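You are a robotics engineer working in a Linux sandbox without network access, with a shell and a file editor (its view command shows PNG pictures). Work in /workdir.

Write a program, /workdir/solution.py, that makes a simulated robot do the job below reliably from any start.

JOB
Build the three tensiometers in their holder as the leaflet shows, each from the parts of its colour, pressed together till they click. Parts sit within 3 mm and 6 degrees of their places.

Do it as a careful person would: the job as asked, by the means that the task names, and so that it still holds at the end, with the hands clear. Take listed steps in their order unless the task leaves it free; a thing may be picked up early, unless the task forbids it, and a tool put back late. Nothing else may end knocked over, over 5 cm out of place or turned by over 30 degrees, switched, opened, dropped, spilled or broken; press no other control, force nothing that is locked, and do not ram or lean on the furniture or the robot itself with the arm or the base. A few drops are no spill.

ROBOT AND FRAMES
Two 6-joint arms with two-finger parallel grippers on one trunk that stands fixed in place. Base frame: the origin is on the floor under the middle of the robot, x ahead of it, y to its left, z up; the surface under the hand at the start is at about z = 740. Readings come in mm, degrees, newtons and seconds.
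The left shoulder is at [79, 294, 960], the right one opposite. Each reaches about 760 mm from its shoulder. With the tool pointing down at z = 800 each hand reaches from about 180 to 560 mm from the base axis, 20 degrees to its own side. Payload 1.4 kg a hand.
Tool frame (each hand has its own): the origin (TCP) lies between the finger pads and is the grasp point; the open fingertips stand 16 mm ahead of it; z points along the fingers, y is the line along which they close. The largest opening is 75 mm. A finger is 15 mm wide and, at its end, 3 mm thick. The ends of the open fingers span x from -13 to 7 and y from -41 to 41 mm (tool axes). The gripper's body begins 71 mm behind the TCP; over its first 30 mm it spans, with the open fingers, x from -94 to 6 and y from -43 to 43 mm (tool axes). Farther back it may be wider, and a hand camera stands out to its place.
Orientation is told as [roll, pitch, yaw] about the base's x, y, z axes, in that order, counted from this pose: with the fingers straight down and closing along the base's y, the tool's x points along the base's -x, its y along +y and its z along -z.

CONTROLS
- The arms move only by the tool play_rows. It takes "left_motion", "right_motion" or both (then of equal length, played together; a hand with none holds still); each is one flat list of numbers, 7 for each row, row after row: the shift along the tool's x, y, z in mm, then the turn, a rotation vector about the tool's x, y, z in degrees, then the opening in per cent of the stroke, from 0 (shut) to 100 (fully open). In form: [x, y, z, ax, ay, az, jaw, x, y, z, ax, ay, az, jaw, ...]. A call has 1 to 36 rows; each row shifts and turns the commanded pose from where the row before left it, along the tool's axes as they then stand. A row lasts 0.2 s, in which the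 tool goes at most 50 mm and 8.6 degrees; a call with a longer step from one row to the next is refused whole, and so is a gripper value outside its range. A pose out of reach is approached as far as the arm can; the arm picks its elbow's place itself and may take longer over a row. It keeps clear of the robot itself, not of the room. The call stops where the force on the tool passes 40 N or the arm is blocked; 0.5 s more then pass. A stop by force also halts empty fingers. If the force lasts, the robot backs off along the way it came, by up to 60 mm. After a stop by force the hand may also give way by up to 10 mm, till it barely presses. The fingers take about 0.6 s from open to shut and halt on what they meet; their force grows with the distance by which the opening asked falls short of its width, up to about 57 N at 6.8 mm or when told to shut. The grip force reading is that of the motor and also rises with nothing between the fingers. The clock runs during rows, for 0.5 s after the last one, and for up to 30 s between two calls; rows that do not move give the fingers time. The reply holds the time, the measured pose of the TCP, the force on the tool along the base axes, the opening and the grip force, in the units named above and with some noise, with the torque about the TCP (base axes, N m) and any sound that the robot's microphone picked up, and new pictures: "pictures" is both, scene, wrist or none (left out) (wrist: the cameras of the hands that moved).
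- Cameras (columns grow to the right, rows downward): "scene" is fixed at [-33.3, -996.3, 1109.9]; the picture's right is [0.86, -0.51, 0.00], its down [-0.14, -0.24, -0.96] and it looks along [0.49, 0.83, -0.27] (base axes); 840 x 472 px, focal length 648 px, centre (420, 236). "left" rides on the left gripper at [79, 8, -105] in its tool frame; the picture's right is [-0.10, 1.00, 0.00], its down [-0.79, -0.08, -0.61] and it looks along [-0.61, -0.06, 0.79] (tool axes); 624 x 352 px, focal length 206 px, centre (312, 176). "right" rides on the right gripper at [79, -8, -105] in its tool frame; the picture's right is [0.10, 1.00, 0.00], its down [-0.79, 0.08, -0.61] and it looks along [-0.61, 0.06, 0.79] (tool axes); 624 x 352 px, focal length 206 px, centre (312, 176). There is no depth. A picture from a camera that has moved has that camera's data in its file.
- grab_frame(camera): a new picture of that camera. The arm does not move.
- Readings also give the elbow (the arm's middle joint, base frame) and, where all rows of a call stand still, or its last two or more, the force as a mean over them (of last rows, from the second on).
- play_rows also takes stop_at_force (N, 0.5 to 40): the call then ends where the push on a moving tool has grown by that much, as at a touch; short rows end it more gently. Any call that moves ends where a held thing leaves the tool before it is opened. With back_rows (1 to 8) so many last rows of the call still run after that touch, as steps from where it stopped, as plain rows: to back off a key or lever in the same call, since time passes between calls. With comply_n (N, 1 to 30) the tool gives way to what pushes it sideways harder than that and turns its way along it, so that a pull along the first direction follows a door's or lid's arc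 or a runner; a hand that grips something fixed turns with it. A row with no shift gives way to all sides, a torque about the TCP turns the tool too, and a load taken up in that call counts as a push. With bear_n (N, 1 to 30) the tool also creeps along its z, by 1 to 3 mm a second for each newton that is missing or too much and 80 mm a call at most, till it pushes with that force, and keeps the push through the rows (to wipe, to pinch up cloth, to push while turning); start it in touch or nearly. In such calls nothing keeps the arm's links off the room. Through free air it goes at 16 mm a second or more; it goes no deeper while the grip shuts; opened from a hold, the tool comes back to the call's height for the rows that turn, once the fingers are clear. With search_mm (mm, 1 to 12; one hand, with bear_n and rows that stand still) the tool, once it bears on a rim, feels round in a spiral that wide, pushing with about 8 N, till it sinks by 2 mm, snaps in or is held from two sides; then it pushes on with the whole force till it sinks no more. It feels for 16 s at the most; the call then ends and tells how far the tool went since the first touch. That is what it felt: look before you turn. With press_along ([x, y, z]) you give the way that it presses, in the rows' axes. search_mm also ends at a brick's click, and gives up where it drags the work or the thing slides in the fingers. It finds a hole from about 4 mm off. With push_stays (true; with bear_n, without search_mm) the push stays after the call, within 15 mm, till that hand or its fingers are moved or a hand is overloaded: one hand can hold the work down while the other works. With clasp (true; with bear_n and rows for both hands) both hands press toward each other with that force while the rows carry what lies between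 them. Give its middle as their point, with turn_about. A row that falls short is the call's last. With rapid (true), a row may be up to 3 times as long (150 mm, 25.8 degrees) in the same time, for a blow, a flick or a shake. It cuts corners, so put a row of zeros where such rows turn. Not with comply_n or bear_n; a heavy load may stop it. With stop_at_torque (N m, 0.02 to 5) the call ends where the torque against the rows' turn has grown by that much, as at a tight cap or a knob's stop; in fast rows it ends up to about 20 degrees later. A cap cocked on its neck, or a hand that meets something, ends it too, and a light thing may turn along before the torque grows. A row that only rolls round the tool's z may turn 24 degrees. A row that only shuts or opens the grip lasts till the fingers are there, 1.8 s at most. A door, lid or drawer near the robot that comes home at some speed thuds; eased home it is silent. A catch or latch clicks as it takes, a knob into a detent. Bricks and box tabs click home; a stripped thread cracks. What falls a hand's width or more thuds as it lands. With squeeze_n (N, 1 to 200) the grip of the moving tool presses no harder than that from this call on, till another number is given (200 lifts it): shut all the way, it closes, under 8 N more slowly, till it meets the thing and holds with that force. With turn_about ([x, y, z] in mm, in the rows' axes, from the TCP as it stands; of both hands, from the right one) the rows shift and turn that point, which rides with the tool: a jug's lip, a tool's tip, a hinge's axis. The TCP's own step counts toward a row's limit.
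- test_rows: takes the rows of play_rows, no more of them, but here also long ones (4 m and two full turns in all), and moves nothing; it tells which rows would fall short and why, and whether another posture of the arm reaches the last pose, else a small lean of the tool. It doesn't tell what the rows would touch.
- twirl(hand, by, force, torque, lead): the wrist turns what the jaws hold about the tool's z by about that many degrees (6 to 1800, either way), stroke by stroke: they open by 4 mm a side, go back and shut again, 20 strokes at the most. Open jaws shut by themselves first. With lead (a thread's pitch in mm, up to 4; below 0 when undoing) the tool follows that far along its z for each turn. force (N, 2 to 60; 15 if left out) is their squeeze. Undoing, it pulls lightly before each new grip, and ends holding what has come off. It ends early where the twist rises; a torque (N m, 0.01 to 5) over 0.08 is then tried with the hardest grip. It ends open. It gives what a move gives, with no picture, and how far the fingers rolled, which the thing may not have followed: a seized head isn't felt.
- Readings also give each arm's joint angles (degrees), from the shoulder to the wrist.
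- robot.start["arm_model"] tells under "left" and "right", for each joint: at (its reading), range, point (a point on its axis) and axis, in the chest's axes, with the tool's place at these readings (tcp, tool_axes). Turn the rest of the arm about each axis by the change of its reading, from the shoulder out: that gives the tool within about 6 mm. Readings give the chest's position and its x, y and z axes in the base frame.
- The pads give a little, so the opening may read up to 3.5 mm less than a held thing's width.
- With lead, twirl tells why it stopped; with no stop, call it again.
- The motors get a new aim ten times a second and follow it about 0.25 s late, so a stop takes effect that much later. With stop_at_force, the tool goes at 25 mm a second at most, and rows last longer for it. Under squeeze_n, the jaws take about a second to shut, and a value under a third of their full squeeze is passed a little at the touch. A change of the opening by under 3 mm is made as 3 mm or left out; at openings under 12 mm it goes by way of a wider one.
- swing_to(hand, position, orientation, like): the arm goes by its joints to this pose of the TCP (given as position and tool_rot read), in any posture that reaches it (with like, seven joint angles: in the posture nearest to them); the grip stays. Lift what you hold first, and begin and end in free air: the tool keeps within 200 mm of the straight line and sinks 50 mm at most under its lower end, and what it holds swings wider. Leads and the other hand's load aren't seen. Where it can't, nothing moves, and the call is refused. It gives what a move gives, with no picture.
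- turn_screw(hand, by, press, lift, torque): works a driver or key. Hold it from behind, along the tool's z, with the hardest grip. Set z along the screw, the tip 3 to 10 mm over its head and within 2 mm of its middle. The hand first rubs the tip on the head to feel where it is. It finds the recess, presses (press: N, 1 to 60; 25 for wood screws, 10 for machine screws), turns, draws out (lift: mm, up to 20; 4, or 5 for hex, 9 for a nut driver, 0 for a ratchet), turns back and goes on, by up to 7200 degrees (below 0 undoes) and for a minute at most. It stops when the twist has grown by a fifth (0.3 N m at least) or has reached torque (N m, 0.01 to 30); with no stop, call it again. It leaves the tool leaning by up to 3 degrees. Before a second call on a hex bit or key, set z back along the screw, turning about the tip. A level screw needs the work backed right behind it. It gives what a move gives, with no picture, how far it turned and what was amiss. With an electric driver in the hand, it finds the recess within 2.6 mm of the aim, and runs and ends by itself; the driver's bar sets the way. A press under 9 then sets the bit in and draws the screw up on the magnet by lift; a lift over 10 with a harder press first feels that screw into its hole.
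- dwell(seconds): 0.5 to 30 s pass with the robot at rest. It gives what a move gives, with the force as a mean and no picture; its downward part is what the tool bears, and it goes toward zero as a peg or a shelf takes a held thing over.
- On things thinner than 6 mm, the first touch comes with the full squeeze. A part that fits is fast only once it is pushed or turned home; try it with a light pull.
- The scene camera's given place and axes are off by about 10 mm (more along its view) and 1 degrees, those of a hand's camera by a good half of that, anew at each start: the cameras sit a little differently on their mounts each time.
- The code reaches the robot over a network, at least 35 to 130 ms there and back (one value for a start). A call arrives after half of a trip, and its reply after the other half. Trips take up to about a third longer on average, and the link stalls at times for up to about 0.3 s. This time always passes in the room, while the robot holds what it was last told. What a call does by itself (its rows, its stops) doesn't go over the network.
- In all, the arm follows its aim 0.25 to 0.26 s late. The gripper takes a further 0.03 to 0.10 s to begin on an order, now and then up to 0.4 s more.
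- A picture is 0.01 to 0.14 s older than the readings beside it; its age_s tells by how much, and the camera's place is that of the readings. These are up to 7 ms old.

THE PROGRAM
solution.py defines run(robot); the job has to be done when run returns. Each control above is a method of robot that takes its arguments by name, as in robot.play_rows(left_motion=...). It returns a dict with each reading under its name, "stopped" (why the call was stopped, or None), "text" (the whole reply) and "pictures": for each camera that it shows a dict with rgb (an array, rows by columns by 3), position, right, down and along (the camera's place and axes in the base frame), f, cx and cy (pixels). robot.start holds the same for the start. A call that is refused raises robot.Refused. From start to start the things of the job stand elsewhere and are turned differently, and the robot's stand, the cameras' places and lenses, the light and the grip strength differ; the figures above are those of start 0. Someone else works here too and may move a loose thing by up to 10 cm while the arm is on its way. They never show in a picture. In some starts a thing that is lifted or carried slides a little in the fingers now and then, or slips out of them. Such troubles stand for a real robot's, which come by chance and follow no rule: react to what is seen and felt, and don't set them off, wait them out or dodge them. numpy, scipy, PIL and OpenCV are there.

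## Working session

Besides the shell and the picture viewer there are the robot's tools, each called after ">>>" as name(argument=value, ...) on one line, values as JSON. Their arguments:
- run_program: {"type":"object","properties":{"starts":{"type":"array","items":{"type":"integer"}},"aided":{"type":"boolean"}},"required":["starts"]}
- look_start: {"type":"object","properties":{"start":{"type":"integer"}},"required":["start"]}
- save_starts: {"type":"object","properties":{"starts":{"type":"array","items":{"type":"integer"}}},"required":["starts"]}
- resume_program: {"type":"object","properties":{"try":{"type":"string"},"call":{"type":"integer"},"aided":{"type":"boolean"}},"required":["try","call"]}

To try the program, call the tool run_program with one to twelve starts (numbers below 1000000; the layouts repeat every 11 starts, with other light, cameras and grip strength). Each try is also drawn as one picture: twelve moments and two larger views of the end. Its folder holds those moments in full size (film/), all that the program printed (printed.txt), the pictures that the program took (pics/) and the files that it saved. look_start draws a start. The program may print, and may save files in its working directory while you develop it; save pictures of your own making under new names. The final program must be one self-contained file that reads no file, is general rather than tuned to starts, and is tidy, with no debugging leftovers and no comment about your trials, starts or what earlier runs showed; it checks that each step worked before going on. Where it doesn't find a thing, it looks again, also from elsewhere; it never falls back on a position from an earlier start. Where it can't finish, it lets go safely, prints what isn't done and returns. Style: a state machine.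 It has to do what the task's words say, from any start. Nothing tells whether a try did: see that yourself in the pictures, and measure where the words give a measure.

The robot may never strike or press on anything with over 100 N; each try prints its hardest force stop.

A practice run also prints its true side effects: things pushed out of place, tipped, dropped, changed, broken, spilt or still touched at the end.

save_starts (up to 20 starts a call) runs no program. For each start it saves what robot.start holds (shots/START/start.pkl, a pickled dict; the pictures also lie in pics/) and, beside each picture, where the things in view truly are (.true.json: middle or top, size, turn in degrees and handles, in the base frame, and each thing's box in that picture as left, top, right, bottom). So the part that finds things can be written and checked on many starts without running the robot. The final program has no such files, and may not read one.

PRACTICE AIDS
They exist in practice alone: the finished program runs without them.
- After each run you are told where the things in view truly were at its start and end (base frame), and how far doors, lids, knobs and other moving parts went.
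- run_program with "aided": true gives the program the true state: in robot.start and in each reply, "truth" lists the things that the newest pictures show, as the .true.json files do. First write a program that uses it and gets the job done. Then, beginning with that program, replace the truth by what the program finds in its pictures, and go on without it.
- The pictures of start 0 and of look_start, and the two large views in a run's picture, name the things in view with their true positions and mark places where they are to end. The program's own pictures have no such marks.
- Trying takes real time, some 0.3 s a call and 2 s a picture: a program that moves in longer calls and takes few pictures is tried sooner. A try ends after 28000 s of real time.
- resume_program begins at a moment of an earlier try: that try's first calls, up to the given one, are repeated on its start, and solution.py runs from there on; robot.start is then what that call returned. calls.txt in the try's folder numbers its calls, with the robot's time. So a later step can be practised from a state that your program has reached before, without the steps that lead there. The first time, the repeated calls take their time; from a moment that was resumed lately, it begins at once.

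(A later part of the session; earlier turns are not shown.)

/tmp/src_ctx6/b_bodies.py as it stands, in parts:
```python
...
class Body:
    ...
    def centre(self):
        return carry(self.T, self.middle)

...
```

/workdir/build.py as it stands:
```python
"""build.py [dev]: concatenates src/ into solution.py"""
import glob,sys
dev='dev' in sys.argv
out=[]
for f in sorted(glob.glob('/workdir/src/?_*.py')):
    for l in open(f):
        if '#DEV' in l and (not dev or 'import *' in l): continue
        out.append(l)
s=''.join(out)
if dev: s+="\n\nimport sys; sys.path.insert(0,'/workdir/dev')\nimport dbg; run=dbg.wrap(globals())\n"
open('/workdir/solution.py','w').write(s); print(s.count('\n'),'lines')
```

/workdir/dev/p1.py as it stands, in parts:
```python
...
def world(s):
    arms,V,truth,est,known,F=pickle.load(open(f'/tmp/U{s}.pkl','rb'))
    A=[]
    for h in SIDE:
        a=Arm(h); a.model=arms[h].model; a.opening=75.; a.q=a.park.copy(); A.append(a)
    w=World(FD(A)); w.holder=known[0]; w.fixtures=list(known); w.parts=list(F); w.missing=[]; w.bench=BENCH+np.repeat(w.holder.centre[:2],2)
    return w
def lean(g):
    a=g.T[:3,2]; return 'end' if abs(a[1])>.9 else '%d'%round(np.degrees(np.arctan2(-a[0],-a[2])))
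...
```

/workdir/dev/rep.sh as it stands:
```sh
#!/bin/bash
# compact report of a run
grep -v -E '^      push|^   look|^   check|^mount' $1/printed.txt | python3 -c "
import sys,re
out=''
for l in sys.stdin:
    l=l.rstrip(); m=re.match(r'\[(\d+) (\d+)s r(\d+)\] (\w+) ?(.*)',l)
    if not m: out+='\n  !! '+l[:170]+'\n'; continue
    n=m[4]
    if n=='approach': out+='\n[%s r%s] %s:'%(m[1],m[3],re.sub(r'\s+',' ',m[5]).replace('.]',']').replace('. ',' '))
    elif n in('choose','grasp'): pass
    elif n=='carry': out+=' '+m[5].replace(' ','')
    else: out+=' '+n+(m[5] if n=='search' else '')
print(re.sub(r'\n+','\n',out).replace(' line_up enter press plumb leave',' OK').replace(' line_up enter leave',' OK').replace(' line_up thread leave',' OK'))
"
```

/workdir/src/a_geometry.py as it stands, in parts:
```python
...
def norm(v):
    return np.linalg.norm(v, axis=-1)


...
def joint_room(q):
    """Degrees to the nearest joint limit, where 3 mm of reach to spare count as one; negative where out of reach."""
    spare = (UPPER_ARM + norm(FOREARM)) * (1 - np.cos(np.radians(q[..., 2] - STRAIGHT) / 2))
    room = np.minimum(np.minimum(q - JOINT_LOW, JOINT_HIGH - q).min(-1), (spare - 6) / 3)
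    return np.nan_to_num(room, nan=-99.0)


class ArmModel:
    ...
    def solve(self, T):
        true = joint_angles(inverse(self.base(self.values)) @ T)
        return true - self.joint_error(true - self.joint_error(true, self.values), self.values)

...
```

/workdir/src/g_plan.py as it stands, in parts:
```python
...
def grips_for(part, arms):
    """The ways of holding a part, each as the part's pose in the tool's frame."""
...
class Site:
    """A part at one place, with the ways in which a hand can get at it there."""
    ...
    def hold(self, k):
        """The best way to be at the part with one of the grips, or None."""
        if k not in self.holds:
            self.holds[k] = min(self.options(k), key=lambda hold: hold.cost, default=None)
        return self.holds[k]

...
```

```bash
cd /workdir/dev; sed -i 's|(spare - 6) / 3)|spare / 3)|' ../src/a_geometry.py; cat > p8.py <<'EOF'
from p1 import *
w=world(2)
p=[p for p in w.parts if str(p)=='green tube'][0]
for without in ([p],w.parts):
    grips=grips_for(p,w.drive.arms); site=Site(w,p,grips,without)
    print(np.isfinite(site.rough).sum())
    for k in np.argsort(site.least)[:12]:
        if np.isfinite(site.least[k]):
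            j=site.rough[k].argmin(); T=site.tools[k,j]; q=grips[k].arm.solve(T); h=site.hold(k)
            print(lean(grips[k]),grips[k].cost,site.least[k].round(1),q.round(),joint_room(q).round(1),T[:3,2].round(2),T[:3,1].round(2),h and round(h.cost,1))
print([(str(o),o.centre.round()) for o in w.parts if norm(o.centre-p.centre)<150],[(type(o).__name__,o.centre.round()) for o in w.fixtures])
EOF
python p8.py; grep -n "green tube" ../runs/029_start35/printed.txt | cut -c1-200
```

```text
29
end 3.466666666666667 0.1 [-1. 64. 62. 10. -4.  2.] 15.3 [ 0.64 -0.09 -0.77] [ 0.12  0.99 -0.01] None
end 3.866666666666667 0.1 [-1. 64. 63. 10. -4.  2.] 15.9 [ 0.64 -0.09 -0.77] [ 0.12  0.99 -0.01] None
end 5.166666666666667 0.1 [-1. 63. 64. 10. -4.  2.] 16.3 [ 0.64 -0.09 -0.77] [ 0.12  0.99 -0.01] None
end 2.7 0.1 [-1. 63. 65.  9. -4.  2.] 16.8 [ 0.64 -0.09 -0.77] [ 0.12  0.99 -0.01] None
end 4.0 0.1 [-1. 63. 65.  9. -4.  2.] 17.2 [ 0.64 -0.09 -0.77] [ 0.12  0.99 -0.01] 4.1
end 3.866666666666667 0.1 [-1. 63. 66.  8. -4.  2.] 17.7 [ 0.64 -0.09 -0.77] [ 0.12  0.99 -0.01] 3.8
end 5.166666666666667 0.1 [-1. 62. 67.  8. -4.  2.] 18.1 [ 0.64 -0.09 -0.77] [ 0.12  0.99 -0.01] 3.5
end 2.3 0.1 [ -0.  59.  80. -12.  -5.   2.] 28.0 [ 0.76 -0.1  -0.64] [ 0.12  0.99 -0.01] None
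-75 5.0 5.5 [ -4.  73.  40.  44.  13. -90.] 4.3 [ 0.36  0.2  -0.91] [-0.93  0.11 -0.34] 5.9
-75 2.3 5.5 [ -2.  73.  39.  44.  13. -88.] 4.3 [ 0.36  0.2  -0.91] [-0.93  0.11 -0.34] None
97 5.0 5.5 [-6. 73. 39. 45. -9. 89.] 4.2 [ 0.32 -0.18 -0.93] [ 0.93 -0.11  0.34] 5.9
97 2.3 5.7 [-4. 74. 39. 45. -9. 90.] 4.0 [ 0.32 -0.18 -0.93] [ 0.93 -0.11  0.34] None
29
end 3.466666666666667 0.1 [-1. 64. 62. 10. -4.  2.] 15.3 [ 0.64 -0.09 -0.77] [ 0.12  0.99 -0.01] None
end 3.866666666666667 0.1 [-1. 64. 63. 10. -4.  2.] 15.9 [ 0.64 -0.09 -0.77] [ 0.12  0.99 -0.01] None
end 5.166666666666667 0.1 [-1. 63. 64. 10. -4.  2.] 16.3 [ 0.64 -0.09 -0.77] [ 0.12  0.99 -0.01] None
end 2.7 0.1 [-1. 63. 65.  9. -4.  2.] 16.8 [ 0.64 -0.09 -0.77] [ 0.12  0.99 -0.01] None
end 4.0 0.1 [-1. 63. 65.  9. -4.  2.] 17.2 [ 0.64 -0.09 -0.77] [ 0.12  0.99 -0.01] 4.1
end 3.866666666666667 0.1 [-1. 63. 66.  8. -4.  2.] 17.7 [ 0.64 -0.09 -0.77] [ 0.12  0.99 -0.01] 3.8
end 5.166666666666667 0.1 [-1. 62. 67.  8. -4.  2.] 18.1 [ 0.64 -0.09 -0.77] [ 0.12  0.99 -0.01] 3.5
end 2.3 0.1 [ -0.  59.  80. -12.  -5.   2.] 28.0 [ 0.76 -0.1  -0.64] [ 0.12  0.99 -0.01] None
-75 5.0 5.5 [ -4.  73.  40.  44.  13. -90.] 4.3 [ 0.36  0.2  -0.91] [-0.93  0.11 -0.34] 5.9
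-75 2.3 5.5 [ -2.  73.  39.  44.  13. -88.] 4.3 [ 0.36  0.2  -0.91] [-0.93  0.11 -0.34] None
97 5.0 5.5 [-6. 73. 39. 45. -9. 89.] 4.2 [ 0.32 -0.18 -0.93] [ 0.93 -0.11  0.34] 5.9
97 2.3 5.7 [-4. 74. 39. 45. -9. 90.] 4.0 [ 0.32 -0.18 -0.93] [ 0.93 -0.11  0.34] None
[('green tube', array([ 674., -333.,  752.])), ('orange tube', array([ 630., -260.,  752.]))] [('Holder', array([ 560., -222.,  765.])), ('Leaflet', array([ 763., -295.,  870.])), ('Rack', array([553.,  87., 748.])), ('Rack', array([ 502., -576.,  748.]))]
5:[32 65s r121] approach green tube at [ 675. -333.  752.] t89 right lean end h28 cost 3.1 open 70 -> [ 445. -111.  754.] t90
41:[81 172s r207] search ['green tube']
45:[85 180s r217] approach green tube at [ 675. -333.  753.] t90 right lean end h28 cost 2.9 open 70 -> [ 445. -111.  754.] t90
377:[522 983s r1003] approach green tube at [ 445. -112.  753.] t90 right lean 90 h8 cost 3.7 open 40 -> STACK
390:[537 1012s r1032] search ['green tube']
395:[545 1032s r1048] approach green tube at [ 422. -245.  753.] t90 right lean 90 h8 cost 6.6 open 33 -> STACK
```

```bash
cd /workdir; grep -n "spare" src/a_geometry.py; cd dev; (timeout 500 python p1.py 2 9 0 > /tmp/pa.txt 2>&1 &); timeout 500 python p1.py 10 6 7 > /tmp/pb.txt 2>&1; sleep 15; cat /tmp/pa.txt /tmp/pb.txt
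```

```text
173:    """Degrees to the nearest joint limit, where 3 mm of reach to spare count as one; negative where out of reach."""
174:    spare = (UPPER_ARM + norm(FOREARM)) * (1 - np.cos(np.radians(q[..., 2] - STRAIGHT) / 2))
175:    room = np.minimum(np.minimum(q - JOINT_LOW, JOINT_HIGH - q).min(-1), spare / 3)
2 Rgtub rend c8 7s | Rotub r120 c1 6s | gsha r90 c7 1s | bsha r68 c6 1s | *ggau r-128 c3 8s
9 kcol r-60 c14 0s | *gtub r120 c2 6s
0 Rkcol r38 c1 4s | Rkcol r38 c1 1s | *gsha r-60 c3 8s | gtub r90 c9 1s
10 ocup r68 c6 1s | bsha r75 c7 2s | *kcol r7 c1 1s | *gtub r-45 c2 6s | otub r90 c8 1s | btub r75 c7 1s
6 Rbgau r45 c0 11s | *ocup r90 c1 6s | bsha r90 c8 1s | gtub r68 c6 2s | *otub r120 c1 5s
7 Rkcol l38 c2 4s | *bcup l97 c1 7s | *gsha l-53 c3 7s | *btub rend c3 4s
```

```bash
cd /workdir; python build.py dev; python -m pyflakes solution.py 2>/dev/null | head; ls /tmp/exp.py 2>&1; cat /tmp/stop
```

```text
2421 lines
ls: cannot access '/tmp/exp.py': No such file or directory
9999
```

>>> run_program(starts=[39,40,41,42,43])

```text
start 39: the program ran to its end; ended at 1315 s after 719 calls; force stops 0; side effects: none; picture: runs/032_start39/film.png
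truly, at the start (base frame, mm): ceramic cup middle [393.0, 241.0, 778.0], turned 160.0 degrees; drip collar middle [436.0, -363.0, 746.0], turned 142.0 degrees; ceramic cup middle [429.0, -120.0, 752.0], turned 109.0 degrees; drip collar middle [374.0, 51.0, 746.0], turned -5.0 degrees; ceramic cup middle [361.0, 161.0, 778.0], turned -146.0 degrees; drip collar middle [361.0, -143.0, 746.0], turned 152.0 degrees; shaft middle [422.0, -72.0, 751.0], turned -47.0 degrees; sight tube middle [450.0, -559.0, 765.0], turned 2.0 degrees; vacuum gauge middle [470.0, -265.0, 757.0], turned 134.0 degrees; shaft middle [623.0, 62.0, 807.0], turned -106.0 degrees; sight tube middle [493.0, -707.0, 753.0], turned 34.0 degrees; vacuum gauge middle [654.0, -329.0, 757.0], turned 130.0 degrees; shaft middle [646.0, 141.0, 827.0], turned -106.0 degrees; sight tube middle [423.0, -499.0, 759.0], turned -169.0 degrees; vacuum gauge middle [649.0, -184.0, 757.0], turned -114.0 degrees; cup rack middle [580.0, 74.0, 757.0], turned -106.0 degrees
truly, at the end (base frame, mm): ceramic cup middle [565.0, -115.0, 790.0], turned 130.0 degrees; drip collar middle [564.0, -305.0, 842.0], turned 151.0 degrees; ceramic cup middle [565.0, -210.0, 790.0], turned 113.0 degrees; drip collar middle [565.0, -115.0, 842.0], turned -34.0 degrees; ceramic cup middle [565.0, -305.0, 790.0], turned 154.0 degrees; drip collar middle [564.0, -210.0, 842.0], turned 131.0 degrees; shaft middle [565.0, -115.0, 853.0], turned 168.0 degrees; sight tube middle [566.0, -114.0, 906.0], turned -150.0 degrees; vacuum gauge middle [566.0, -114.0, 942.0], turned 153.0 degrees; shaft middle [565.0, -210.0, 873.0], turned -137.0 degrees; sight tube middle [565.0, -210.0, 946.0], turned -178.0 degrees; vacuum gauge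 middle [565.0, -210.0, 982.0], turned 128.0 degrees; shaft middle [565.0, -305.0, 893.0], turned -127.0 degrees; sight tube middle [565.0, -305.0, 986.0], turned 171.0 degrees; vacuum gauge middle [565.0, -305.0, 1022.0], turned -133.0 degrees; peg board middle [503.0, -535.0, 750.0], turned -90.0 degrees
ean 37
   look 136 target [113 131] c [ 563.8 -208.5  862.6] t0.3 load 0.82 d [-1.4 -0.   1.6 -0.7] lean 37
[673 1242s r1121] enter 
      push 6.5 0N h 5.1 [-0.3 -0.5 -0.   0.2 -0.3  0.1] [5. 0. 1.]  
      push 0.1 0N h 1.1 [ 1.4  0.3 -0.1  0.3 -0.9  0.1] [4. 1. 3.]  
[675 1245s r1123] press 
      push 0.0 4N h -0.2 [-1.2 -0.4  0.   0.2  0.1  0.1] [-3. -0.  1.]  
      push 0.0 8N h -0.9 [-1.3 -0.8  0.   0.1  0.1  0. ] [3. 1. 8.]  
      push 0.0 12N h -2.0 [-1.8 -0.4  0.  -0.   0.4 -0.1] [ 2.  0. 10.]  
      push 0.0 16N h -3.4 [-4.1 -0.5  0.  -0.1  0.7  0.1] [ 2. -1. 13.]  
      push 0.0 20N h -4.4 [-3.9 -1.3  0.1 -0.3  1.  -0.1] [ 2.  1. 16.]  
      push 0.0 24N h -5.9 [-4.8 -0.8  0.1 -0.3  1.4  0. ] [-1. -1. 16.] snap 
      push 0.0 0N h 0.4 [-0.3 -1.  -0.   0.  -0.2 -0.3] [8. 2. 4.]  
[682 1253s r1132] plumb 
[685 1259s r1139] leave 
   look 137 target [ 84 105] c [ 563.8 -208.3  862.6] t0.3
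   check 45/72 share 0.72 at 0.0 [-0.4 -0.2  1.4] 1.9
[688 1264s r1143] choose 
[688 1264s r1143] approach blue gauge at [ 364. -248.  757.] t1 right lean 45 h23 cost 1.8 open 62 -> STACK
   look 138 target [53 70] c [ 364.3 -248.3  757.3] t1.4
   look 139 target [ 66 103] c [ 364.6 -248.4  757.4] t1.8
[694 1274s r1150] grasp 
   look 140 load 0.56 d [ 2.7 -0.1 -1.3  0.5] lean 46
[697 1279s r1154] carry w 47.1
[698 1285s r1160] line_up 
   look 141 target [ 87 109] c [ 564.9 -303.6  882.5] t0.3 load 0.58 d [ 2.5 -0.1 -1.4  0.5] lean 46
   look 142 target [ 97 121] c [ 565.  -303.4  882.4] t0.3 load 0.58 d [ 2.4 -0.2 -1.2  0.5] lean 46
[703 1291s r1167] enter 
      push 6.5 0N h 5.7 [-0.8 -0.1  0.   0.1  0.2  0. ] [3. 1. 0.]  
      push 0.7 0N h 2.5 [ 2.   0.3 -0.   0.1 -0.7  0.1] [ 4. -0.  0.]  
      push 0.0 0N h 2.3 [ 2.   0.3 -0.   0.1 -0.7  0.1] [ 3. -0.  2.]  
[706 1294s r1170] press 
      push 0.0 4N h 0.6 [-0.7 -0.2 -0.   0.1 -0.4  0. ] [3. 1. 6.]  
      push 0.0 8N h -1.1 [-2.2  0.1  0.  -0.2  0.4 -0. ] [ 1. -0. 10.]  
      push 0.0 12N h -2.3 [-2.8 -0.1  0.  -0.2  0.7 -0. ] [ 2. -0. 12.]  
      push 0.0 16N h -3.9 [-3.9  0.3  0.1 -0.2  1.2  0.1] [ 0. -0. 15.]  
      push 0.0 20N h -6.2 [-6.2 -0.9  0.1 -0.1  2.  -0.1] [-1.  1. 18.] snap 
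      push 0.0 0N h 0.1 [-2.5  0.4  0.  -0.1  0.6 -0.1] [-5. -2. -1.]  
[712 1301s r1179] plumb 
[715 1307s r1186] leave 
   look 143 target [71 88] c [ 565.3 -303.2  882.4] t0.2
   check 60/78 share 0.71 at 0.0 [ 0.3 -0.3  2.9] 1.7
[718 1311s r1189] choose 
[718 1311s r1189] finish 
END real 1191 calls 719

start 40: the program ran to its end; ended at 1411 s after 696 calls; force stops 0; side effects: none; picture: runs/032_start40/film.png
truly, at the start (base frame, mm): ceramic cup middle [480.0, 313.0, 790.0], turned 64.0 degrees; drip collar middle [330.0, -48.0, 746.0], turned 106.0 degrees; ceramic cup middle [287.0, 114.0, 778.0], turned -51.0 degrees; drip collar middle [425.0, -58.0, 746.0], turned 167.0 degrees; ceramic cup middle [493.0, 457.0, 752.0], turned 174.0 degrees; drip collar middle [591.0, 17.0, 746.0], turned -68.0 degrees; shaft middle [598.0, 91.0, 751.0], turned -95.0 degrees; sight tube middle [564.0, -247.0, 753.0], turned -107.0 degrees; vacuum gauge middle [311.0, -423.0, 757.0], turned -126.0 degrees; shaft middle [519.0, 276.0, 807.0], turned -101.0 degrees; sight tube middle [351.0, -117.0, 753.0], turned 117.0 degrees; vacuum gauge middle [450.0, -239.0, 760.0], turned 176.0 degrees; shaft middle [534.0, 357.0, 827.0], turned -101.0 degrees; sight tube middle [516.0, -385.0, 765.0], turned -52.0 degrees; vacuum gauge middle [339.0, -321.0, 757.0], turned -95.0 degrees; cup rack middle [475.0, 285.0, 757.0], turned -101.0 degrees
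truly, at the end (base frame, mm): ceramic cup middle [514.0, 35.0, 790.0], turned 34.0 degrees; drip collar middle [515.0, -155.0, 842.0], turned 86.0 degrees; ceramic cup middle [515.0, -60.0, 790.0], turned -80.0 degrees; drip collar middle [515.0, -61.0, 842.0], turned 167.0 degrees; ceramic cup middle [515.0, -155.0, 790.0], turned -114.0 degrees; drip collar middle [514.0, 35.0, 842.0], turned -39.0 degrees; shaft middle [514.0, 35.0, 853.0], turned 137.0 degrees; sight tube middle [514.0, 35.0, 906.0], turned -140.0 degrees; vacuum gauge middle [514.0, 35.0, 942.0], turned -26.0 degrees; shaft middle [515.0, -60.0, 873.0], turned -140.0 degrees; sight tube middle [515.0, -60.0, 946.0], turned -55.0 degrees; vacuum gauge middle [515.0, -60.0, 982.0], turned 78.0 degrees; shaft middle [515.0, -155.0, 893.0], turned -150.0 degrees; sight tube middle [515.0, -155.0, 986.0], turned 139.0 degrees; vacuum gauge middle [515.0, -155.0, 1022.0], turned -45.0 degrees; cup rack middle [475.0, 285.0, 757.0], turned -101.0 degrees
 2.6 [ 0.4  0.5 -0.   0.3 -0.7 -0.1] [ 1. -1.  2.]  
      push 0.0 2N h 1.8 [ 0.7  0.1 -0.   0.2 -0.5  0. ] [ 0. -0.  2.]  
[646 1328s r1140] press 
      push 0.0 6N h 0.4 [ 0.2  0.  -0.  -0.4 -0.3 -0. ] [-2. -0.  5.]  
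      push 0.0 10N h -1.7 [-0.1 -0.3  0.  -0.8  0.  -0. ] [ 0. -0.  8.]  
      push 0.0 14N h -4.1 [-0.1 -0.5  0.  -1.   0.6 -0. ] [-1.  0. 13.]  
      push 0.0 18N h -7.0 [-0.7 -0.3  0.  -1.3  1.2 -0. ] [-2. -1. 17.]  
      push 0.0 22N h -9.9 [-2.1 -0.9  0.  -1.8  1.8  0.2] [-0. -0. 18.]  
      push 0.0 26N h -15.5 [-2.5 -1.6  0.  -2.4  2.7  0.1] [ 0.  1. 20.] snap 
      push 0.0 0N h 1.0 [-0.6 -0.5 -0.  -0.2 -0.4  0.1] [-5. -3.  2.]  
[653 1336s r1151] plumb 
[656 1342s r1159] leave 
   look 128 target [ 93 135] c [516.8 -64.  862.8] t0.4
   check 77/91 share 0.71 at 0.0 [ 0.3 -0.2  2.3] 2.3
[659 1347s r1162] choose 
[659 1347s r1162] approach blue gauge at [ 340. -324.  758.] t1 right lean 38 h22 cost 1.5 open 62 -> STACK
   look 129 target [41 63] c [ 340.1 -324.   757.7] t0.6
   look 130 target [70 89] c [ 340.  -323.7  757.6] t1.0
[664 1360s r1170] grasp 
   look 131 load 0.75 d [ 0.6 -0.2 -1.1  0.6] lean 38
[667 1364s r1174] carry w 47.0
[668 1371s r1179] line_up 
   look 132 target [ 94 105] c [ 516.9 -159.6  882.4] t0.0 load 0.74 d [ 0.3 -0.1 -1.3  0. ] lean 38
   look 133 target [ 99 118] c [ 517.  -159.5  882.4] t0.0 load 0.62 d [ 0.5 -0.1 -0.9 -0.2] lean 37
[675 1379s r1186] enter 
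      push 6.5 0N h 4.9 [-0.9 -0.6  0.  -0.1  0.3 -0. ] [3. 1. 2.]  
      push 0.0 0N h 3.4 [ 4.2  1.1 -0.   0.3 -1.2  0. ] [3. 1. 5.]  
      push 0.0 2N h 2.6 [ 2.8 -0.2 -0.  -0.1 -0.8  0. ] [-4. -1.  2.]  
      push 0.0 4N h 2.2 [ 1.8  0.1 -0.  -0.1 -0.7  0.1] [3. 0. 8.]  
[679 1384s r1191] press 
      push 0.0 8N h 0.6 [-1.3 -0.6  0.  -0.2  0.1  0.1] [-1. -1.  9.]  
      push 0.0 12N h -0.6 [-2.5 -1.1  0.  -0.2  0.4  0.1] [ 1.  1. 13.]  
      push 0.0 16N h -2.0 [-4.1 -1.6  0.  -0.5  0.9  0.2] [-1. -1. 15.]  
      push 0.0 20N h -3.3 [-4.6 -1.9  0.  -0.6  1.   0.2] [-1. -1. 19.]  
      push 0.0 24N h -5.4 [-6.1 -2.8  0.  -0.9  1.9  0.2] [-1. -1. 20.]  
      push 0.0 28N h -8.0 [-6.9 -2.9  0.  -0.9  2.4  0.1] [ 1.  1. 20.] snap 
      push 0.0 0N h 0.5 [-1.7 -0.8  0.  -0.2  0.2  0.1] [-9. -3.  0.]  
[686 1392s r1202] plumb 
[692 1402s r1213] leave 
   look 134 target [75 92] c [ 517.1 -159.1  882.4] t0.1
   check 55/74 share 0.75 at 0.0 [-0.3 -0.5  1.4] 2.6
[695 1407s r1217] choose 
[695 1407s r1217] finish 
END real 1219 calls 696

start 41: the program ran to its end; ended at 1114 s after 575 calls; force stops 0; side effects: none; picture: runs/032_start41/film.png
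truly, at the start (base frame, mm): ceramic cup middle [386.0, 68.0, 778.0], turned 76.0 degrees; drip collar middle [342.0, 133.0, 746.0], turned 35.0 degrees; ceramic cup middle [588.0, 37.0, 778.0], turned 5.0 degrees; drip collar middle [598.0, -57.0, 746.0], turned 48.0 degrees; ceramic cup middle [462.0, 333.0, 778.0], turned 172.0 degrees; drip collar middle [640.0, -379.0, 746.0], turned 79.0 degrees; shaft middle [525.0, 389.0, 751.0], turned 34.0 degrees; sight tube middle [263.0, -445.0, 753.0], turned -165.0 degrees; vacuum gauge middle [592.0, -295.0, 757.0], turned -84.0 degrees; shaft middle [633.0, 278.0, 807.0], turned -62.0 degrees; sight tube middle [339.0, -506.0, 753.0], turned 168.0 degrees; vacuum gauge middle [450.0, -418.0, 769.0], turned -168.0 degrees; shaft middle [595.0, 350.0, 827.0], turned -62.0 degrees; sight tube middle [343.0, -556.0, 753.0], turned -96.0 degrees; vacuum gauge middle [394.0, -106.0, 757.0], turned -87.0 degrees; peg board middle [460.0, -425.0, 750.0], turned -90.0 degrees
truly, at the end (base frame, mm): ceramic cup middle [515.0, -16.0, 790.0], turned 55.0 degrees; drip collar middle [514.0, -15.0, 842.0], turned 46.0 degrees; ceramic cup middle [515.0, -110.0, 790.0], turned -14.0 degrees; drip collar middle [515.0, -204.0, 842.0], turned 55.0 degrees; ceramic cup middle [515.0, -205.0, 790.0], turned 101.0 degrees; drip collar middle [515.0, -110.0, 842.0], turned 109.0 degrees; shaft middle [515.0, -16.0, 853.0], turned 148.0 degrees; sight tube middle [515.0, -16.0, 906.0], turned -64.0 degrees; vacuum gauge middle [515.0, -16.0, 942.0], turned -53.0 degrees; shaft middle [516.0, -110.0, 873.0], turned -103.0 degrees; sight tube middle [517.0, -109.0, 946.0], turned -30.0 degrees; vacuum gauge middle [518.0,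 -109.0, 982.0], turned -127.0 degrees; shaft middle [515.0, -205.0, 893.0], turned -115.0 degrees; sight tube middle [516.0, -205.0, 986.0], turned -172.0 degrees; vacuum gauge middle [516.0, -204.0, 1022.0], turned -108.0 degrees; peg board middle [460.0, -425.0, 750.0], turned -90.0 degrees
  
      push 0.0 0N h 3.3 [ 2.6  1.  -0.   0.3 -0.6 -0.1] [4. 0. 3.]  
      push 0.0 2N h 2.4 [ 1.3 -0.5  0.   0.1 -0.3 -0.1] [-3. -2.  1.]  
[522 1030s r886] press 
      push 0.0 6N h 1.2 [-1.9 -1.2  0.  -0.2  0.4 -0. ] [ 1. -0.  8.]  
      push 0.0 10N h 0.2 [-2.8 -1.2 -0.  -0.3  0.8 -0.1] [ 1.  1. 11.]  
      push 0.0 14N h -1.0 [-3.8 -2.  -0.  -0.2  1.  -0.1] [ 1. -0. 12.]  
      push 0.0 18N h -2.3 [-5.1 -2.  -0.  -0.6  1.4 -0. ] [ 0.  1. 16.]  
      push 0.0 22N h -3.9 [-6.6 -2.2 -0.  -0.7  1.8 -0. ] [-1. -0. 17.] snap 
      push 0.0 0N h 1.4 [-2.6 -1.6  0.  -0.1  0.4 -0.1] [-3. -0.  0.]  
[528 1037s r895] plumb 
[535 1047s r908] leave 
   look 101 target [ 97 110] c [ 507.5 -108.6  862.9] t0.8
   check 44/76 share 1.16 at 0.0 [-0.3 -0.2  1.4] 3.3
[538 1052s r912] choose 
[538 1052s r913] approach blue gauge at [ 386. -106.  758.] t0 right lean 38 h22 cost 1.4 open 62 -> STACK
   look 102 target [59 85] c [ 385.4 -105.3  758.1] t0.6
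   look 103 target [72 96] c [ 385.  -105.3  758.1] t1.0
[544 1064s r920] grasp 
   look 104 load 0.72 d [ 0.5  0.5 -0.5  0.4] lean 38
[547 1069s r924] carry w 46.8
[548 1077s r933] line_up 
   look 105 target [ 95 104] c [ 507.6 -204.2  882.7] t0.4 load 0.68 d [ 0.8  0.2 -0.7  1. ] lean 39
   look 106 target [101 120] c [ 507.7 -204.   882.7] t0.4 load 0.75 d [ 0.6  0.6 -0.5  0.8] lean 38
[554 1084s r941] enter 
      push 6.5 0N h 6.6 [-0.3 -0.7  0.  -0.1  0.4 -0. ] [4. 1. 2.]  
      push 1.6 0N h 3.7 [ 2.9  0.4 -0.   0.1 -0.4 -0. ] [4. 0. 4.]  
      push 0.0 0N h 3.3 [ 2.9  0.4 -0.   0.1 -0.7 -0. ] [ 1. -0.  3.]  
      push 0.0 2N h 3.2 [ 2.1  0.6 -0.   0.  -0.6 -0. ] [4. 1. 5.]  
      push 0.0 4N h 2.1 [-0.8  0.   0.  -0.2  0.4  0. ] [-2. -2.  3.]  
[559 1089s r948] press 
      push 0.0 8N h 0.4 [-2.9  0.7  0.  -0.1  0.8  0.1] [ 2.  1. 10.]  
      push 0.0 12N h -0.8 [-3.9 -0.6  0.  -0.2  1.2 -0. ] [-0. -0. 11.]  
      push 0.0 16N h -2.1 [-4.9 -0.7  0.1 -0.2  1.6 -0.1] [ 0.  0. 16.]  
      push 0.0 20N h -3.5 [-6.3 -0.7  0.1 -0.4  1.9 -0. ] [-0. -0. 17.]  
      push 0.0 24N h -5.8 [-8.1 -1.4  0.1 -0.5  2.6 -0.1] [-2. -0. 19.]  
      push 0.0 28N h -8.2 [-9.3 -1.3  0.1 -0.2  3.3 -0. ] [ 2.  0. 22.] snap 
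      push 0.0 0N h 1.0 [-4.1  0.4  0.   0.1  0.9 -0. ] [1. 0. 4.]  
[566 1098s r958] plumb 
[571 1106s r968] leave 
   look 107 target [74 87] c [ 507.9 -203.4  882.7] t0.4
   check 54/76 share 0.72 at 0.0 [-0.2 -0.2  2.2] 2.8
[574 1110s r971] choose 
[574 1110s r971] finish 
END real 973 calls 575

start 42: the program ran to its end; ended at 1086 s after 584 calls; force stops 0; side effects: none; picture: runs/032_start42/film.png
truly, at the start (base frame, mm): ceramic cup middle [580.0, 71.0, 778.0], turned -75.0 degrees; drip collar middle [302.0, -256.0, 746.0], turned -1.0 degrees; ceramic cup middle [278.0, 44.0, 778.0], turned 129.0 degrees; drip collar middle [293.0, -353.0, 746.0], turned -115.0 degrees; ceramic cup middle [570.0, 212.0, 778.0], turned -163.0 degrees; drip collar middle [315.0, -40.0, 746.0], turned -49.0 degrees; shaft middle [282.0, -173.0, 751.0], turned 122.0 degrees; sight tube middle [427.0, -239.0, 753.0], turned -2.0 degrees; vacuum gauge middle [348.0, -562.0, 757.0], turned 103.0 degrees; shaft middle [453.0, 143.0, 807.0], turned -106.0 degrees; sight tube middle [381.0, -211.0, 753.0], turned -110.0 degrees; vacuum gauge middle [519.0, -629.0, 757.0], turned -170.0 degrees; shaft middle [476.0, 221.0, 827.0], turned -106.0 degrees; sight tube middle [340.0, -424.0, 753.0], turned -28.0 degrees; vacuum gauge middle [433.0, -309.0, 757.0], turned 65.0 degrees; cup rack middle [410.0, 155.0, 757.0], turned -106.0 degrees
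truly, at the end (base frame, mm): ceramic cup middle [515.0, -65.0, 790.0], turned -103.0 degrees; drip collar middle [514.0, -160.0, 842.0], turned -41.0 degrees; ceramic cup middle [515.0, -160.0, 790.0], turned 90.0 degrees; drip collar middle [514.0, -255.0, 842.0], turned -45.0 degrees; ceramic cup middle [514.0, -255.0, 790.0], turned -154.0 degrees; drip collar middle [516.0, -65.0, 842.0], turned -69.0 degrees; shaft middle [515.0, -65.0, 853.0], turned 149.0 degrees; sight tube middle [515.0, -64.0, 906.0], turned -139.0 degrees; vacuum gauge middle [515.0, -64.0, 942.0], turned 163.0 degrees; shaft middle [515.0, -160.0, 873.0], turned -136.0 degrees; sight tube middle [515.0, -160.0, 946.0], turned -161.0 degrees; vacuum gauge middle [515.0, -160.0, 982.0], turned -109.0 degrees; shaft middle [514.0, -255.0, 893.0], turned -144.0 degrees; sight tube middle [514.0, -255.0, 986.0], turned 44.0 degrees; vacuum gauge middle [514.0, -255.0, 1022.0], turned 114.0 degrees; cup rack middle [410.0, 155.0, 757.0], turned -106.0 degrees
0.1] [4. 2. 1.]  
      push 0.1 0N h 3.3 [ 3.4  1.1 -0.   0.5 -1.1 -0. ] [5. 1. 4.]  
      push 0.0 0N h 3.3 [ 3.4  1.1 -0.   0.5 -1.1 -0. ] [5. 0. 5.]  
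      push 0.0 2N h 2.5 [ 2.1  1.  -0.   0.2 -0.9 -0. ] [3. 1. 7.]  
      push 0.0 4N h 2.1 [ 1.   0.8 -0.   0.1 -0.5 -0. ] [0. 0. 7.]  
[538 1008s r903] press 
      push 0.0 8N h 1.0 [-1.4  0.3  0.  -0.1  0.3  0.1] [ 4.  1. 12.]  
      push 0.0 12N h -0.2 [-1.3 -1.4  0.  -0.   0.2 -0. ] [ 1.  0. 12.]  
      push 0.0 16N h -1.6 [-3.1 -0.5  0.  -0.4  0.8 -0. ] [-2. -0. 14.]  
      push 0.0 20N h -2.7 [-3.4 -1.1  0.  -0.3  0.6  0. ] [ 1. -0. 18.]  
      push 0.0 24N h -5.2 [-7.1 -3.3  0.1 -0.7  1.7  0.1] [ 2. -1. 21.] snap 
      push 0.0 0N h 1.3 [-2.8 -0.7  0.  -0.2  0.4  0.1] [-4. -1.  2.]  
[544 1015s r912] plumb 
[550 1024s r922] leave 
   look 104 target [ 95 114] c [ 511.3 -161.6  862.6] t0.8
   check 53/68 share 1.45 at 0.0 [0.3 0.  0.9] 2.1
[553 1029s r927] choose 
[553 1029s r928] approach blue gauge at [ 429. -311.  758.] t0 right lean 38 h22 cost 1.7 open 62 -> STACK
   look 105 target [65 86] c [ 428.9 -310.7  758.3] t0.6
   look 106 target [55 94] c [ 428.8 -310.1  758.3] t1.0
[558 1042s r936] grasp 
   look 107 load 0.73 d [ 2.   0.4 -1.6  1.2] lean 39
[561 1047s r940] carry w 46.4
[562 1055s r950] line_up 
   look 108 target [ 87 105] c [ 511.1 -257.   882.5] t0.2 load 0.74 d [ 1.4  0.2 -1.2  0.6] lean 38
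   look 109 target [ 93 116] c [ 511.2 -257.   882.5] t0.3 load 0.68 d [ 1.2  0.1 -1.3  0.3] lean 38
[566 1060s r955] enter 
      push 6.5 0N h 6.0 [-1.   0.2  0.  -0.1 -0.   0.1] [ 3. -0.  1.]  
      push 1.0 0N h 3.4 [ 2.6  0.7 -0.  -0.  -1.1  0.1] [5. 0. 4.]  
      push 0.0 0N h 3.3 [ 2.9  0.3 -0.  -0.  -1.2  0. ] [2. 1. 3.]  
      push 0.0 2N h 2.5 [ 1.8 -0.2 -0.  -0.  -1.2  0. ] [3. 1. 5.]  
      push 0.0 4N h 1.7 [ 1.  -0.7 -0.   0.2 -0.9  0. ] [2. 1. 7.]  
[571 1065s r962] press 
      push 0.0 8N h 0.2 [-1.7 -0.3  0.   0.2  0.2  0.2] [-3. -0.  7.]  
      push 0.0 12N h -0.8 [-2.4 -1.   0.   0.1  0.5  0.1] [ 2. -1. 13.]  
      push 0.0 16N h -1.9 [-4.4 -0.8  0.  -0.1  0.8  0.3] [ 0. -2. 14.]  
      push 0.0 20N h -4.0 [-6.6 -0.8  0.  -0.1  1.5  0.1] [-2. -0. 18.] snap 
      push 0.0 0N h 0.9 [-2.5 -0.7  0.   0.   0.2  0.2] [-3. -0.  1.]  
[576 1071s r969] plumb 
[580 1078s r978] leave 
   look 110 target [79 93] c [ 511.2 -256.8  882.5] t0.2
   check 56/73 share 0.70 at 0.0 [-0.3 -0.   1.7] 2.9
[583 1082s r981] choose 
[583 1082s r981] finish 
END real 983 calls 584

start 43: the program ran to its end; ended at 1531 s after 814 calls; force stops 0; side effects: none; picture: runs/032_start43/film.png
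truly, at the start (base frame, mm): ceramic cup middle [671.0, 76.0, 778.0], turned 80.0 degrees; drip collar middle [410.0, -185.0, 746.0], turned -134.0 degrees; ceramic cup middle [549.0, -218.0, 752.0], turned 6.0 degrees; drip collar middle [531.0, -160.0, 746.0], turned -90.0 degrees; ceramic cup middle [555.0, 318.0, 778.0], turned 45.0 degrees; drip collar middle [459.0, 12.0, 746.0], turned 11.0 degrees; shaft middle [418.0, 338.0, 751.0], turned -178.0 degrees; sight tube middle [683.0, -485.0, 753.0], turned 145.0 degrees; vacuum gauge middle [389.0, -215.0, 757.0], turned 160.0 degrees; shaft middle [525.0, 195.0, 807.0], turned -102.0 degrees; sight tube middle [680.0, -357.0, 753.0], turned 90.0 degrees; vacuum gauge middle [457.0, -487.0, 757.0], turned 64.0 degrees; shaft middle [542.0, 275.0, 827.0], turned -102.0 degrees; sight tube middle [465.0, -259.0, 753.0], turned 134.0 degrees; vacuum gauge middle [411.0, -366.0, 757.0], turned -4.0 degrees; cup rack middle [481.0, 204.0, 757.0], turned -102.0 degrees
truly, at the end (base frame, mm): ceramic cup middle [615.0, -15.0, 790.0], turned 68.0 degrees; drip collar middle [614.0, -205.0, 842.0], turned -177.0 degrees; ceramic cup middle [615.0, -110.0, 790.0], turned 110.0 degrees; drip collar middle [614.0, -110.0, 842.0], turned -112.0 degrees; ceramic cup middle [615.0, -205.0, 790.0], turned 31.0 degrees; drip collar middle [615.0, -15.0, 843.0], turned 18.0 degrees; shaft middle [615.0, -15.0, 854.0], turned -175.0 degrees; sight tube middle [615.0, -15.0, 908.0], turned 133.0 degrees; vacuum gauge middle [615.0, -15.0, 943.0], turned -127.0 degrees; shaft middle [615.0, -110.0, 873.0], turned -132.0 degrees; sight tube middle [615.0, -110.0, 946.0], turned -125.0 degrees; vacuum gauge middle [615.0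, -110.0, 982.0], turned 84.0 degrees; shaft middle [615.0, -205.0, 893.0], turned -154.0 degrees; sight tube middle [615.0, -205.0, 986.0], turned -179.0 degrees; vacuum gauge middle [615.0, -205.0, 1022.0], turned 17.0 degrees; cup rack middle [481.0, 204.0, 757.0], turned -102.0 degrees
200] press 
      push 0.0 4N h -0.1 [-0.9  0.8  0.   0.   0.3 -0.2] [ 0. -1.  3.]  
      push 0.0 8N h -1.9 [-2.7 -0.6  0.1 -0.2  0.8 -0.2] [-4. -2.  5.]  
      push 0.0 12N h -3.9 [-4.1 -1.1  0.1 -0.3  1.5 -0.2] [ 1.  1. 10.]  
      push 0.0 16N h -6.0 [-5.7 -2.   0.1 -0.5  2.1 -0. ] [-3. -1. 13.]  
      push 0.0 20N h -8.6 [-8.8 -2.7  0.1 -0.9  2.7 -0.2] [-1.  0. 17.]  
      push 0.0 24N h -11.7 [-11.7  -2.8   0.2  -1.1   3.5  -0.2] [ 2.  0. 20.] snap 
      push 0.0 0N h -0.9 [-4.6  0.1  0.1 -0.3  1.  -0. ] [-3. -1.  3.]  
[771 1453s r1209] plumb 
[774 1459s r1215] leave 
   look 141 target [84 95] c [ 593.3 -118.5  862.7] t0.5
   check 60/87 share 0.76 at 0.0 [0.7 0.4 2. ] 1.0
[777 1463s r1218] choose 
[777 1463s r1219] approach blue gauge at [ 388. -370.  758.] t1 right lean 52 h23 cost 2.5 open 62 -> STACK
   look 142 target [56 82] c [ 387.5 -370.1  758.3] t0.6
   look 143 target [ 64 119] c [ 387.7 -369.8  758.3] t1.0
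[783 1476s r1225] grasp 
   look 144 load 0.66 d [ 1.4 -0.2 -0.4  0.2] lean 53
[786 1480s r1229] carry w 46.9
[787 1486s r1234] line_up 
   look 145 target [ 99 121] c [ 592.3 -212.8  882.4] t0.6 load 0.67 d [ 1.4 -0.1 -0.3  0. ] lean 52
   look 146 target [114 141] c [ 592.8 -212.7  882.3] t0.5 load 0.68 d [ 1.7 -0.1 -0.4  0.4] lean 53
[792 1492s r1240] enter 
      push 6.5 0N h 7.6 [-0.5 -0.1 -0.   0.  -0.1 -0. ] [4. 0. 0.]  
      push 2.6 0N h 3.1 [-0.3 -0.5 -0.   0.  -0.1 -0.1] [3. 0. 0.]  
      push 0.0 0N h 1.9 [ 0.5 -0.6 -0.   0.1 -0.4 -0.1] [ 2. -0.  1.]  
[795 1495s r1243] press 
      push 0.0 4N h -1.2 [-3.3 -1.3 -0.  -0.   0.7 -0.2] [-5. -1.  0.]  
      push 0.0 8N h -2.7 [-3.9 -1.4 -0.  -0.1  0.8  0. ] [ 2. -0.  9.]  
      push 0.0 12N h -5.1 [-6.1 -0.8 -0.  -0.2  1.5 -0.1] [-3. -0.  8.]  
      push 0.0 16N h -7.1 [-7.6 -0.9 -0.  -0.4  1.9  0. ] [-3. -1. 14.]  
      push 0.0 20N h -8.9 [-9.3 -1.9 -0.  -0.6  2.6  0.1] [-2.  1. 16.]  
      push 0.0 24N h -12.8 [-12.5  -1.   -0.   -0.4   3.8   0.1] [-1.  0. 20.]  
      push 0.0 28N h -17.8 [-14.8  -2.8  -0.1  -0.9   4.7   0.1] [ 2.  0. 22.] snap 
      push 0.0 0N h -1.1 [-4.  -1.3 -0.  -0.2  0.6 -0.2] [-5. -0. -2.]  
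[803 1504s r1254] plumb 
[807 1511s r1261] leave 
   look 147 target [79 88] c [ 591.7 -212.9  882.3] t1.0
   check 59/89 share 1.31 at 12.0 [2.5 0.6 3.7] 3.4
   look 148 target [29 30] c [ 593.6 -213.2  882.2] t0.3
   check 122/175 share 0.73 at 0.0 [-1.1  1.1  2.2] 0.9
[813 1526s r1269] choose 
[813 1526s r1269] finish 
END real 1271 calls 814
```

```bash
cd /workdir; for s in 39 40 41 42 43; do echo "== $s"; dev/rep.sh runs/032_start$s | grep -v -E ': w[0-9.]+ OK$' | cut -c1-230; done
```

```text
== 39
 survey
[32 r157] orange gauge at [ 655 -326 758] t0 right lean 38 h22 cost 0.1 open 62 -> [ 361 -248 758] t0: search['orange gauge']
[36 r182] blue gauge at [ 648 -181 758] t0 right lean 45 h23 cost 0.2 open 62 -> [ 361 -248 758] t0: search['blue gauge']
[47 r211] orange gauge at [ 684 -229 757] t0 right lean 38 h22 cost 3.6 open 55 -> [436 127 758] t0: search['orange gauge']
[55 r235] blue gauge at [ 648 -179 757] t0 right lean 45 h26 cost 1.1 open 55 -> [ 361 -248 758] t0: w47.1 set_down
[73 r266] orange gauge at [ 686 -229 757] t0 right lean 38 h26 cost 5.5 open 62 -> [436 127 758] t0: w46.9 set_down
[91 r290] green cup at [387 241 778] t0 right lean 52 h50 cost 0.2 open 38 -> STACK: search['green cup']
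[130 r347] orange cup at [ 427 -119 752] t88 right lean 90 h52 cost 0.7 open 38 -> [ 361 -428 753] t88: w22.7 set_down
[424 r737] orange tube at [ 498 -706 753] t90 right lean 120 h8 cost 1.3 open 40 -> [ 361 -368 754] t90: w25.1 set_down
[474 r827] blue tube at [ 425 -499 758] t113 right lean 75 h9 cost 4.3 open 40 -> STACK: w24.6 line_up enter line_up enter line_up enter line_up enter line_up enter line_up enter put_back w24.6 set_down
[595 r1004] blue tube at [ 568 -303 986] t1 right lean 38 h36 cost 2.5 open 40 -> STACK: press plumb leave
[688 r1143] blue gauge at [ 364 -248 757] t1 right lean 45 h23 cost 1.8 open 62 -> STACK: w47.1 OK finish
  !! END real 1191 calls 719

== 40
 survey
[32 r169] drip collar at [595 12 745] t0 left lean 38 h13 cost 1.6 open 56 -> [359 421 746] t0: search['drip collar']
[43 r198] drip collar at [595 12 746] t0 right lean 38 h13 cost 2.5 open 49 -> [ 374 -194 746] t0: w40.6 set_down
[61 r218] green cup at [487 309 790] t0 left lean 45 h49 cost 0.3 open 38 -> STACK: w23.0 OK search['orange gauge']
[131 r328] blue cup at [501 453 751] t89 left lean 97 h52 cost 1.0 open 38 -> [329 421 753] t88: search['blue cup']
[136 r344] blue cup at [470 498 752] t88 left lean -98 h22 cost 2.0 open 36 -> [359 76 753] t88: w20.6 set_down
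[182 r419] green shaft at [602 86 751] t94 left lean -53 h46 cost 3.5 open 27 -> [314 286 776] t0: w18.7 set_down
[271 r540] orange shaft at [520 -66 872] t0 right lean 22 h56 cost 1.6 open 34 -> STACK: press plumb leave
[432 r781] green tube at [519 31 908] t1 left lean 30 h36 cost 2.2 open 40 -> STACK: press plumb leave
[491 r880] orange tube at [518 -63 946] t1 right lean 30 h36 cost 2.4 open 40 -> STACK: press plumb leave
[513 r918] blue tube at [ 516 -390 764] t90 right lean end h28 cost 3.1 open 70 -> [ 374 -104 754] t90: w55.1 set_down
[569 r1019] blue tube at [ 519 -158 986] t1 right lean 30 h36 cost 2.2 open 40 -> STACK: press plumb leave
[659 r1162] blue gauge at [ 340 -324 758] t1 right lean 38 h22 cost 1.5 open 62 -> STACK: w47.0 OK finish
  !! END real 1219 calls 696

== 41
 survey
[119 r293] green shaft at [516 389 751] t94 left lean 135 h42 cost 1.9 open 34 -> [ 333 -225 753] t93: w18.6 set_down
[206 r414] orange shaft at [ 506 -109 874] t0 right lean 15 h56 cost 1.3 open 34 -> STACK: press plumb leave
[264 r488] blue shaft at [ 507 -204 893] t1 right lean 15 h120 cost 1.2 open 34 -> STACK: press plumb leave
[385 r672] orange tube at [ 332 -506 753] t90 right lean -38 h42 cost 2.2 open 33 -> [ 348 -225 769] t0: w25.2 set_down
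[538 r913] blue gauge at [ 386 -106 758] t0 right lean 38 h22 cost 1.4 open 62 -> STACK: w46.8 OK finish
  !! END real 973 calls 575

== 42
 survey
[90 r246] blue cup at [568 210 777] t0 left lean 68 h57 cost 2.1 open 38 -> STACK: w22.8 OK search['green shaft']
[231 r435] blue shaft at [ 511 -257 894] t0 right lean 15 h120 cost 0.9 open 34 -> STACK: press plumb leave
[300 r528] drip collar at [ 289 -355 746] t0 right lean 30 h13 cost 1.3 open 56 -> STACK: search['drip collar']
[333 r585] green tube at [ 423 -241 753] t89 right lean 120 h37 cost 1.9 open 40 -> [ 306 -307 754] t90: w24.4 set_down
[385 r666] green tube at [510 -67 906] t1 right lean 22 h35 cost 1.9 open 40 -> STACK: press plumb leave
[444 r742] blue tube at [ 336 -426 753] t90 right lean 60 h8 cost 3.6 open 40 -> STACK: w25.0 line_up enter OK
[553 r928] blue gauge at [ 429 -311 758] t0 right lean 38 h22 cost 1.7 open 62 -> STACK: w46.4 OK finish
  !! END real 983 calls 584

== 43
 survey
[32 r160] green cup at [653 68 778] t0 left lean 52 h50 cost 0.2 open 38 -> STACK: w22.8 OK search['orange cup', 'orange tube']
[103 r275] blue cup at [541 311 778] t0 left lean 68 h58 cost 5.1 open 38 -> STACK: w22.9 line_up enter OK
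[188 r390] green shaft at [597 -22 854] t0 right lean 45 h41 cost 3.5 open 34 -> STACK: press plumb leave
[212 r416] green shaft at [597 -22 854] t0 left lean 52 h42 cost 3.6 open 34 -> STACK: press plumb leave
[272 r485] green shaft at [596 -23 854] t0 right lean 45 h41 cost 4.0 open 34 -> STACK: press plumb leave
[294 r511] green shaft at [597 -22 854] t0 left lean 52 h42 cost 4.4 open 34 -> STACK: press plumb leave
[354 r584] orange shaft at [ 596 -117 873] t0 right lean 38 h81 cost 2.9 open 34 -> STACK: press plumb leave
[409 r650] blue shaft at [ 595 -212 893] t0 right lean 30 h73 cost 2.8 open 34 -> STACK:
[411 r655] blue shaft at [ 595 -212 894] t1 right lean 30 h49 cost 2.9 open 34 -> STACK:
[413 r658] blue shaft at [ 595 -212 893] t1 right lean 38 h97 cost 3.0 open 34 -> STACK: press plumb leave
[479 r752] drip collar at [ 389 -190 746] t0 right lean 38 h13 cost 3.1 open 56 -> STACK: search['drip collar']
[486 r767] drip collar at [ 389 -189 746] t0 right lean 38 h13 cost 5.4 open 56 -> STACK: w40.0 OK search['green gauge']
[518 r827] green tube at [ 656 -493 753] t89 right lean -45 h39 cost 1.5 open 40 -> [ 391 -114 769] t0: w25.1 set_down
[536 r858] green tube at [ 390 -114 768] t0 left lean 52 h37 cost 2.2 open 40 -> STACK: w24.9 OK search['blue tube'] search['green gauge']
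[644 r1029] blue tube at [ 594 -212 987] t0 right lean 45 h36 cost 3.7 open 40 -> STACK: press plumb leave
[717 r1132] green gauge at [596 -22 944] t1 right lean 52 h23 cost 4.0 open 62 -> STACK: press plumb leave
[777 r1219] blue gauge at [ 388 -370 758] t1 right lean 52 h23 cost 2.5 open 62 -> STACK: w46.9 OK finish
  !! END real 1271 calls 814
```

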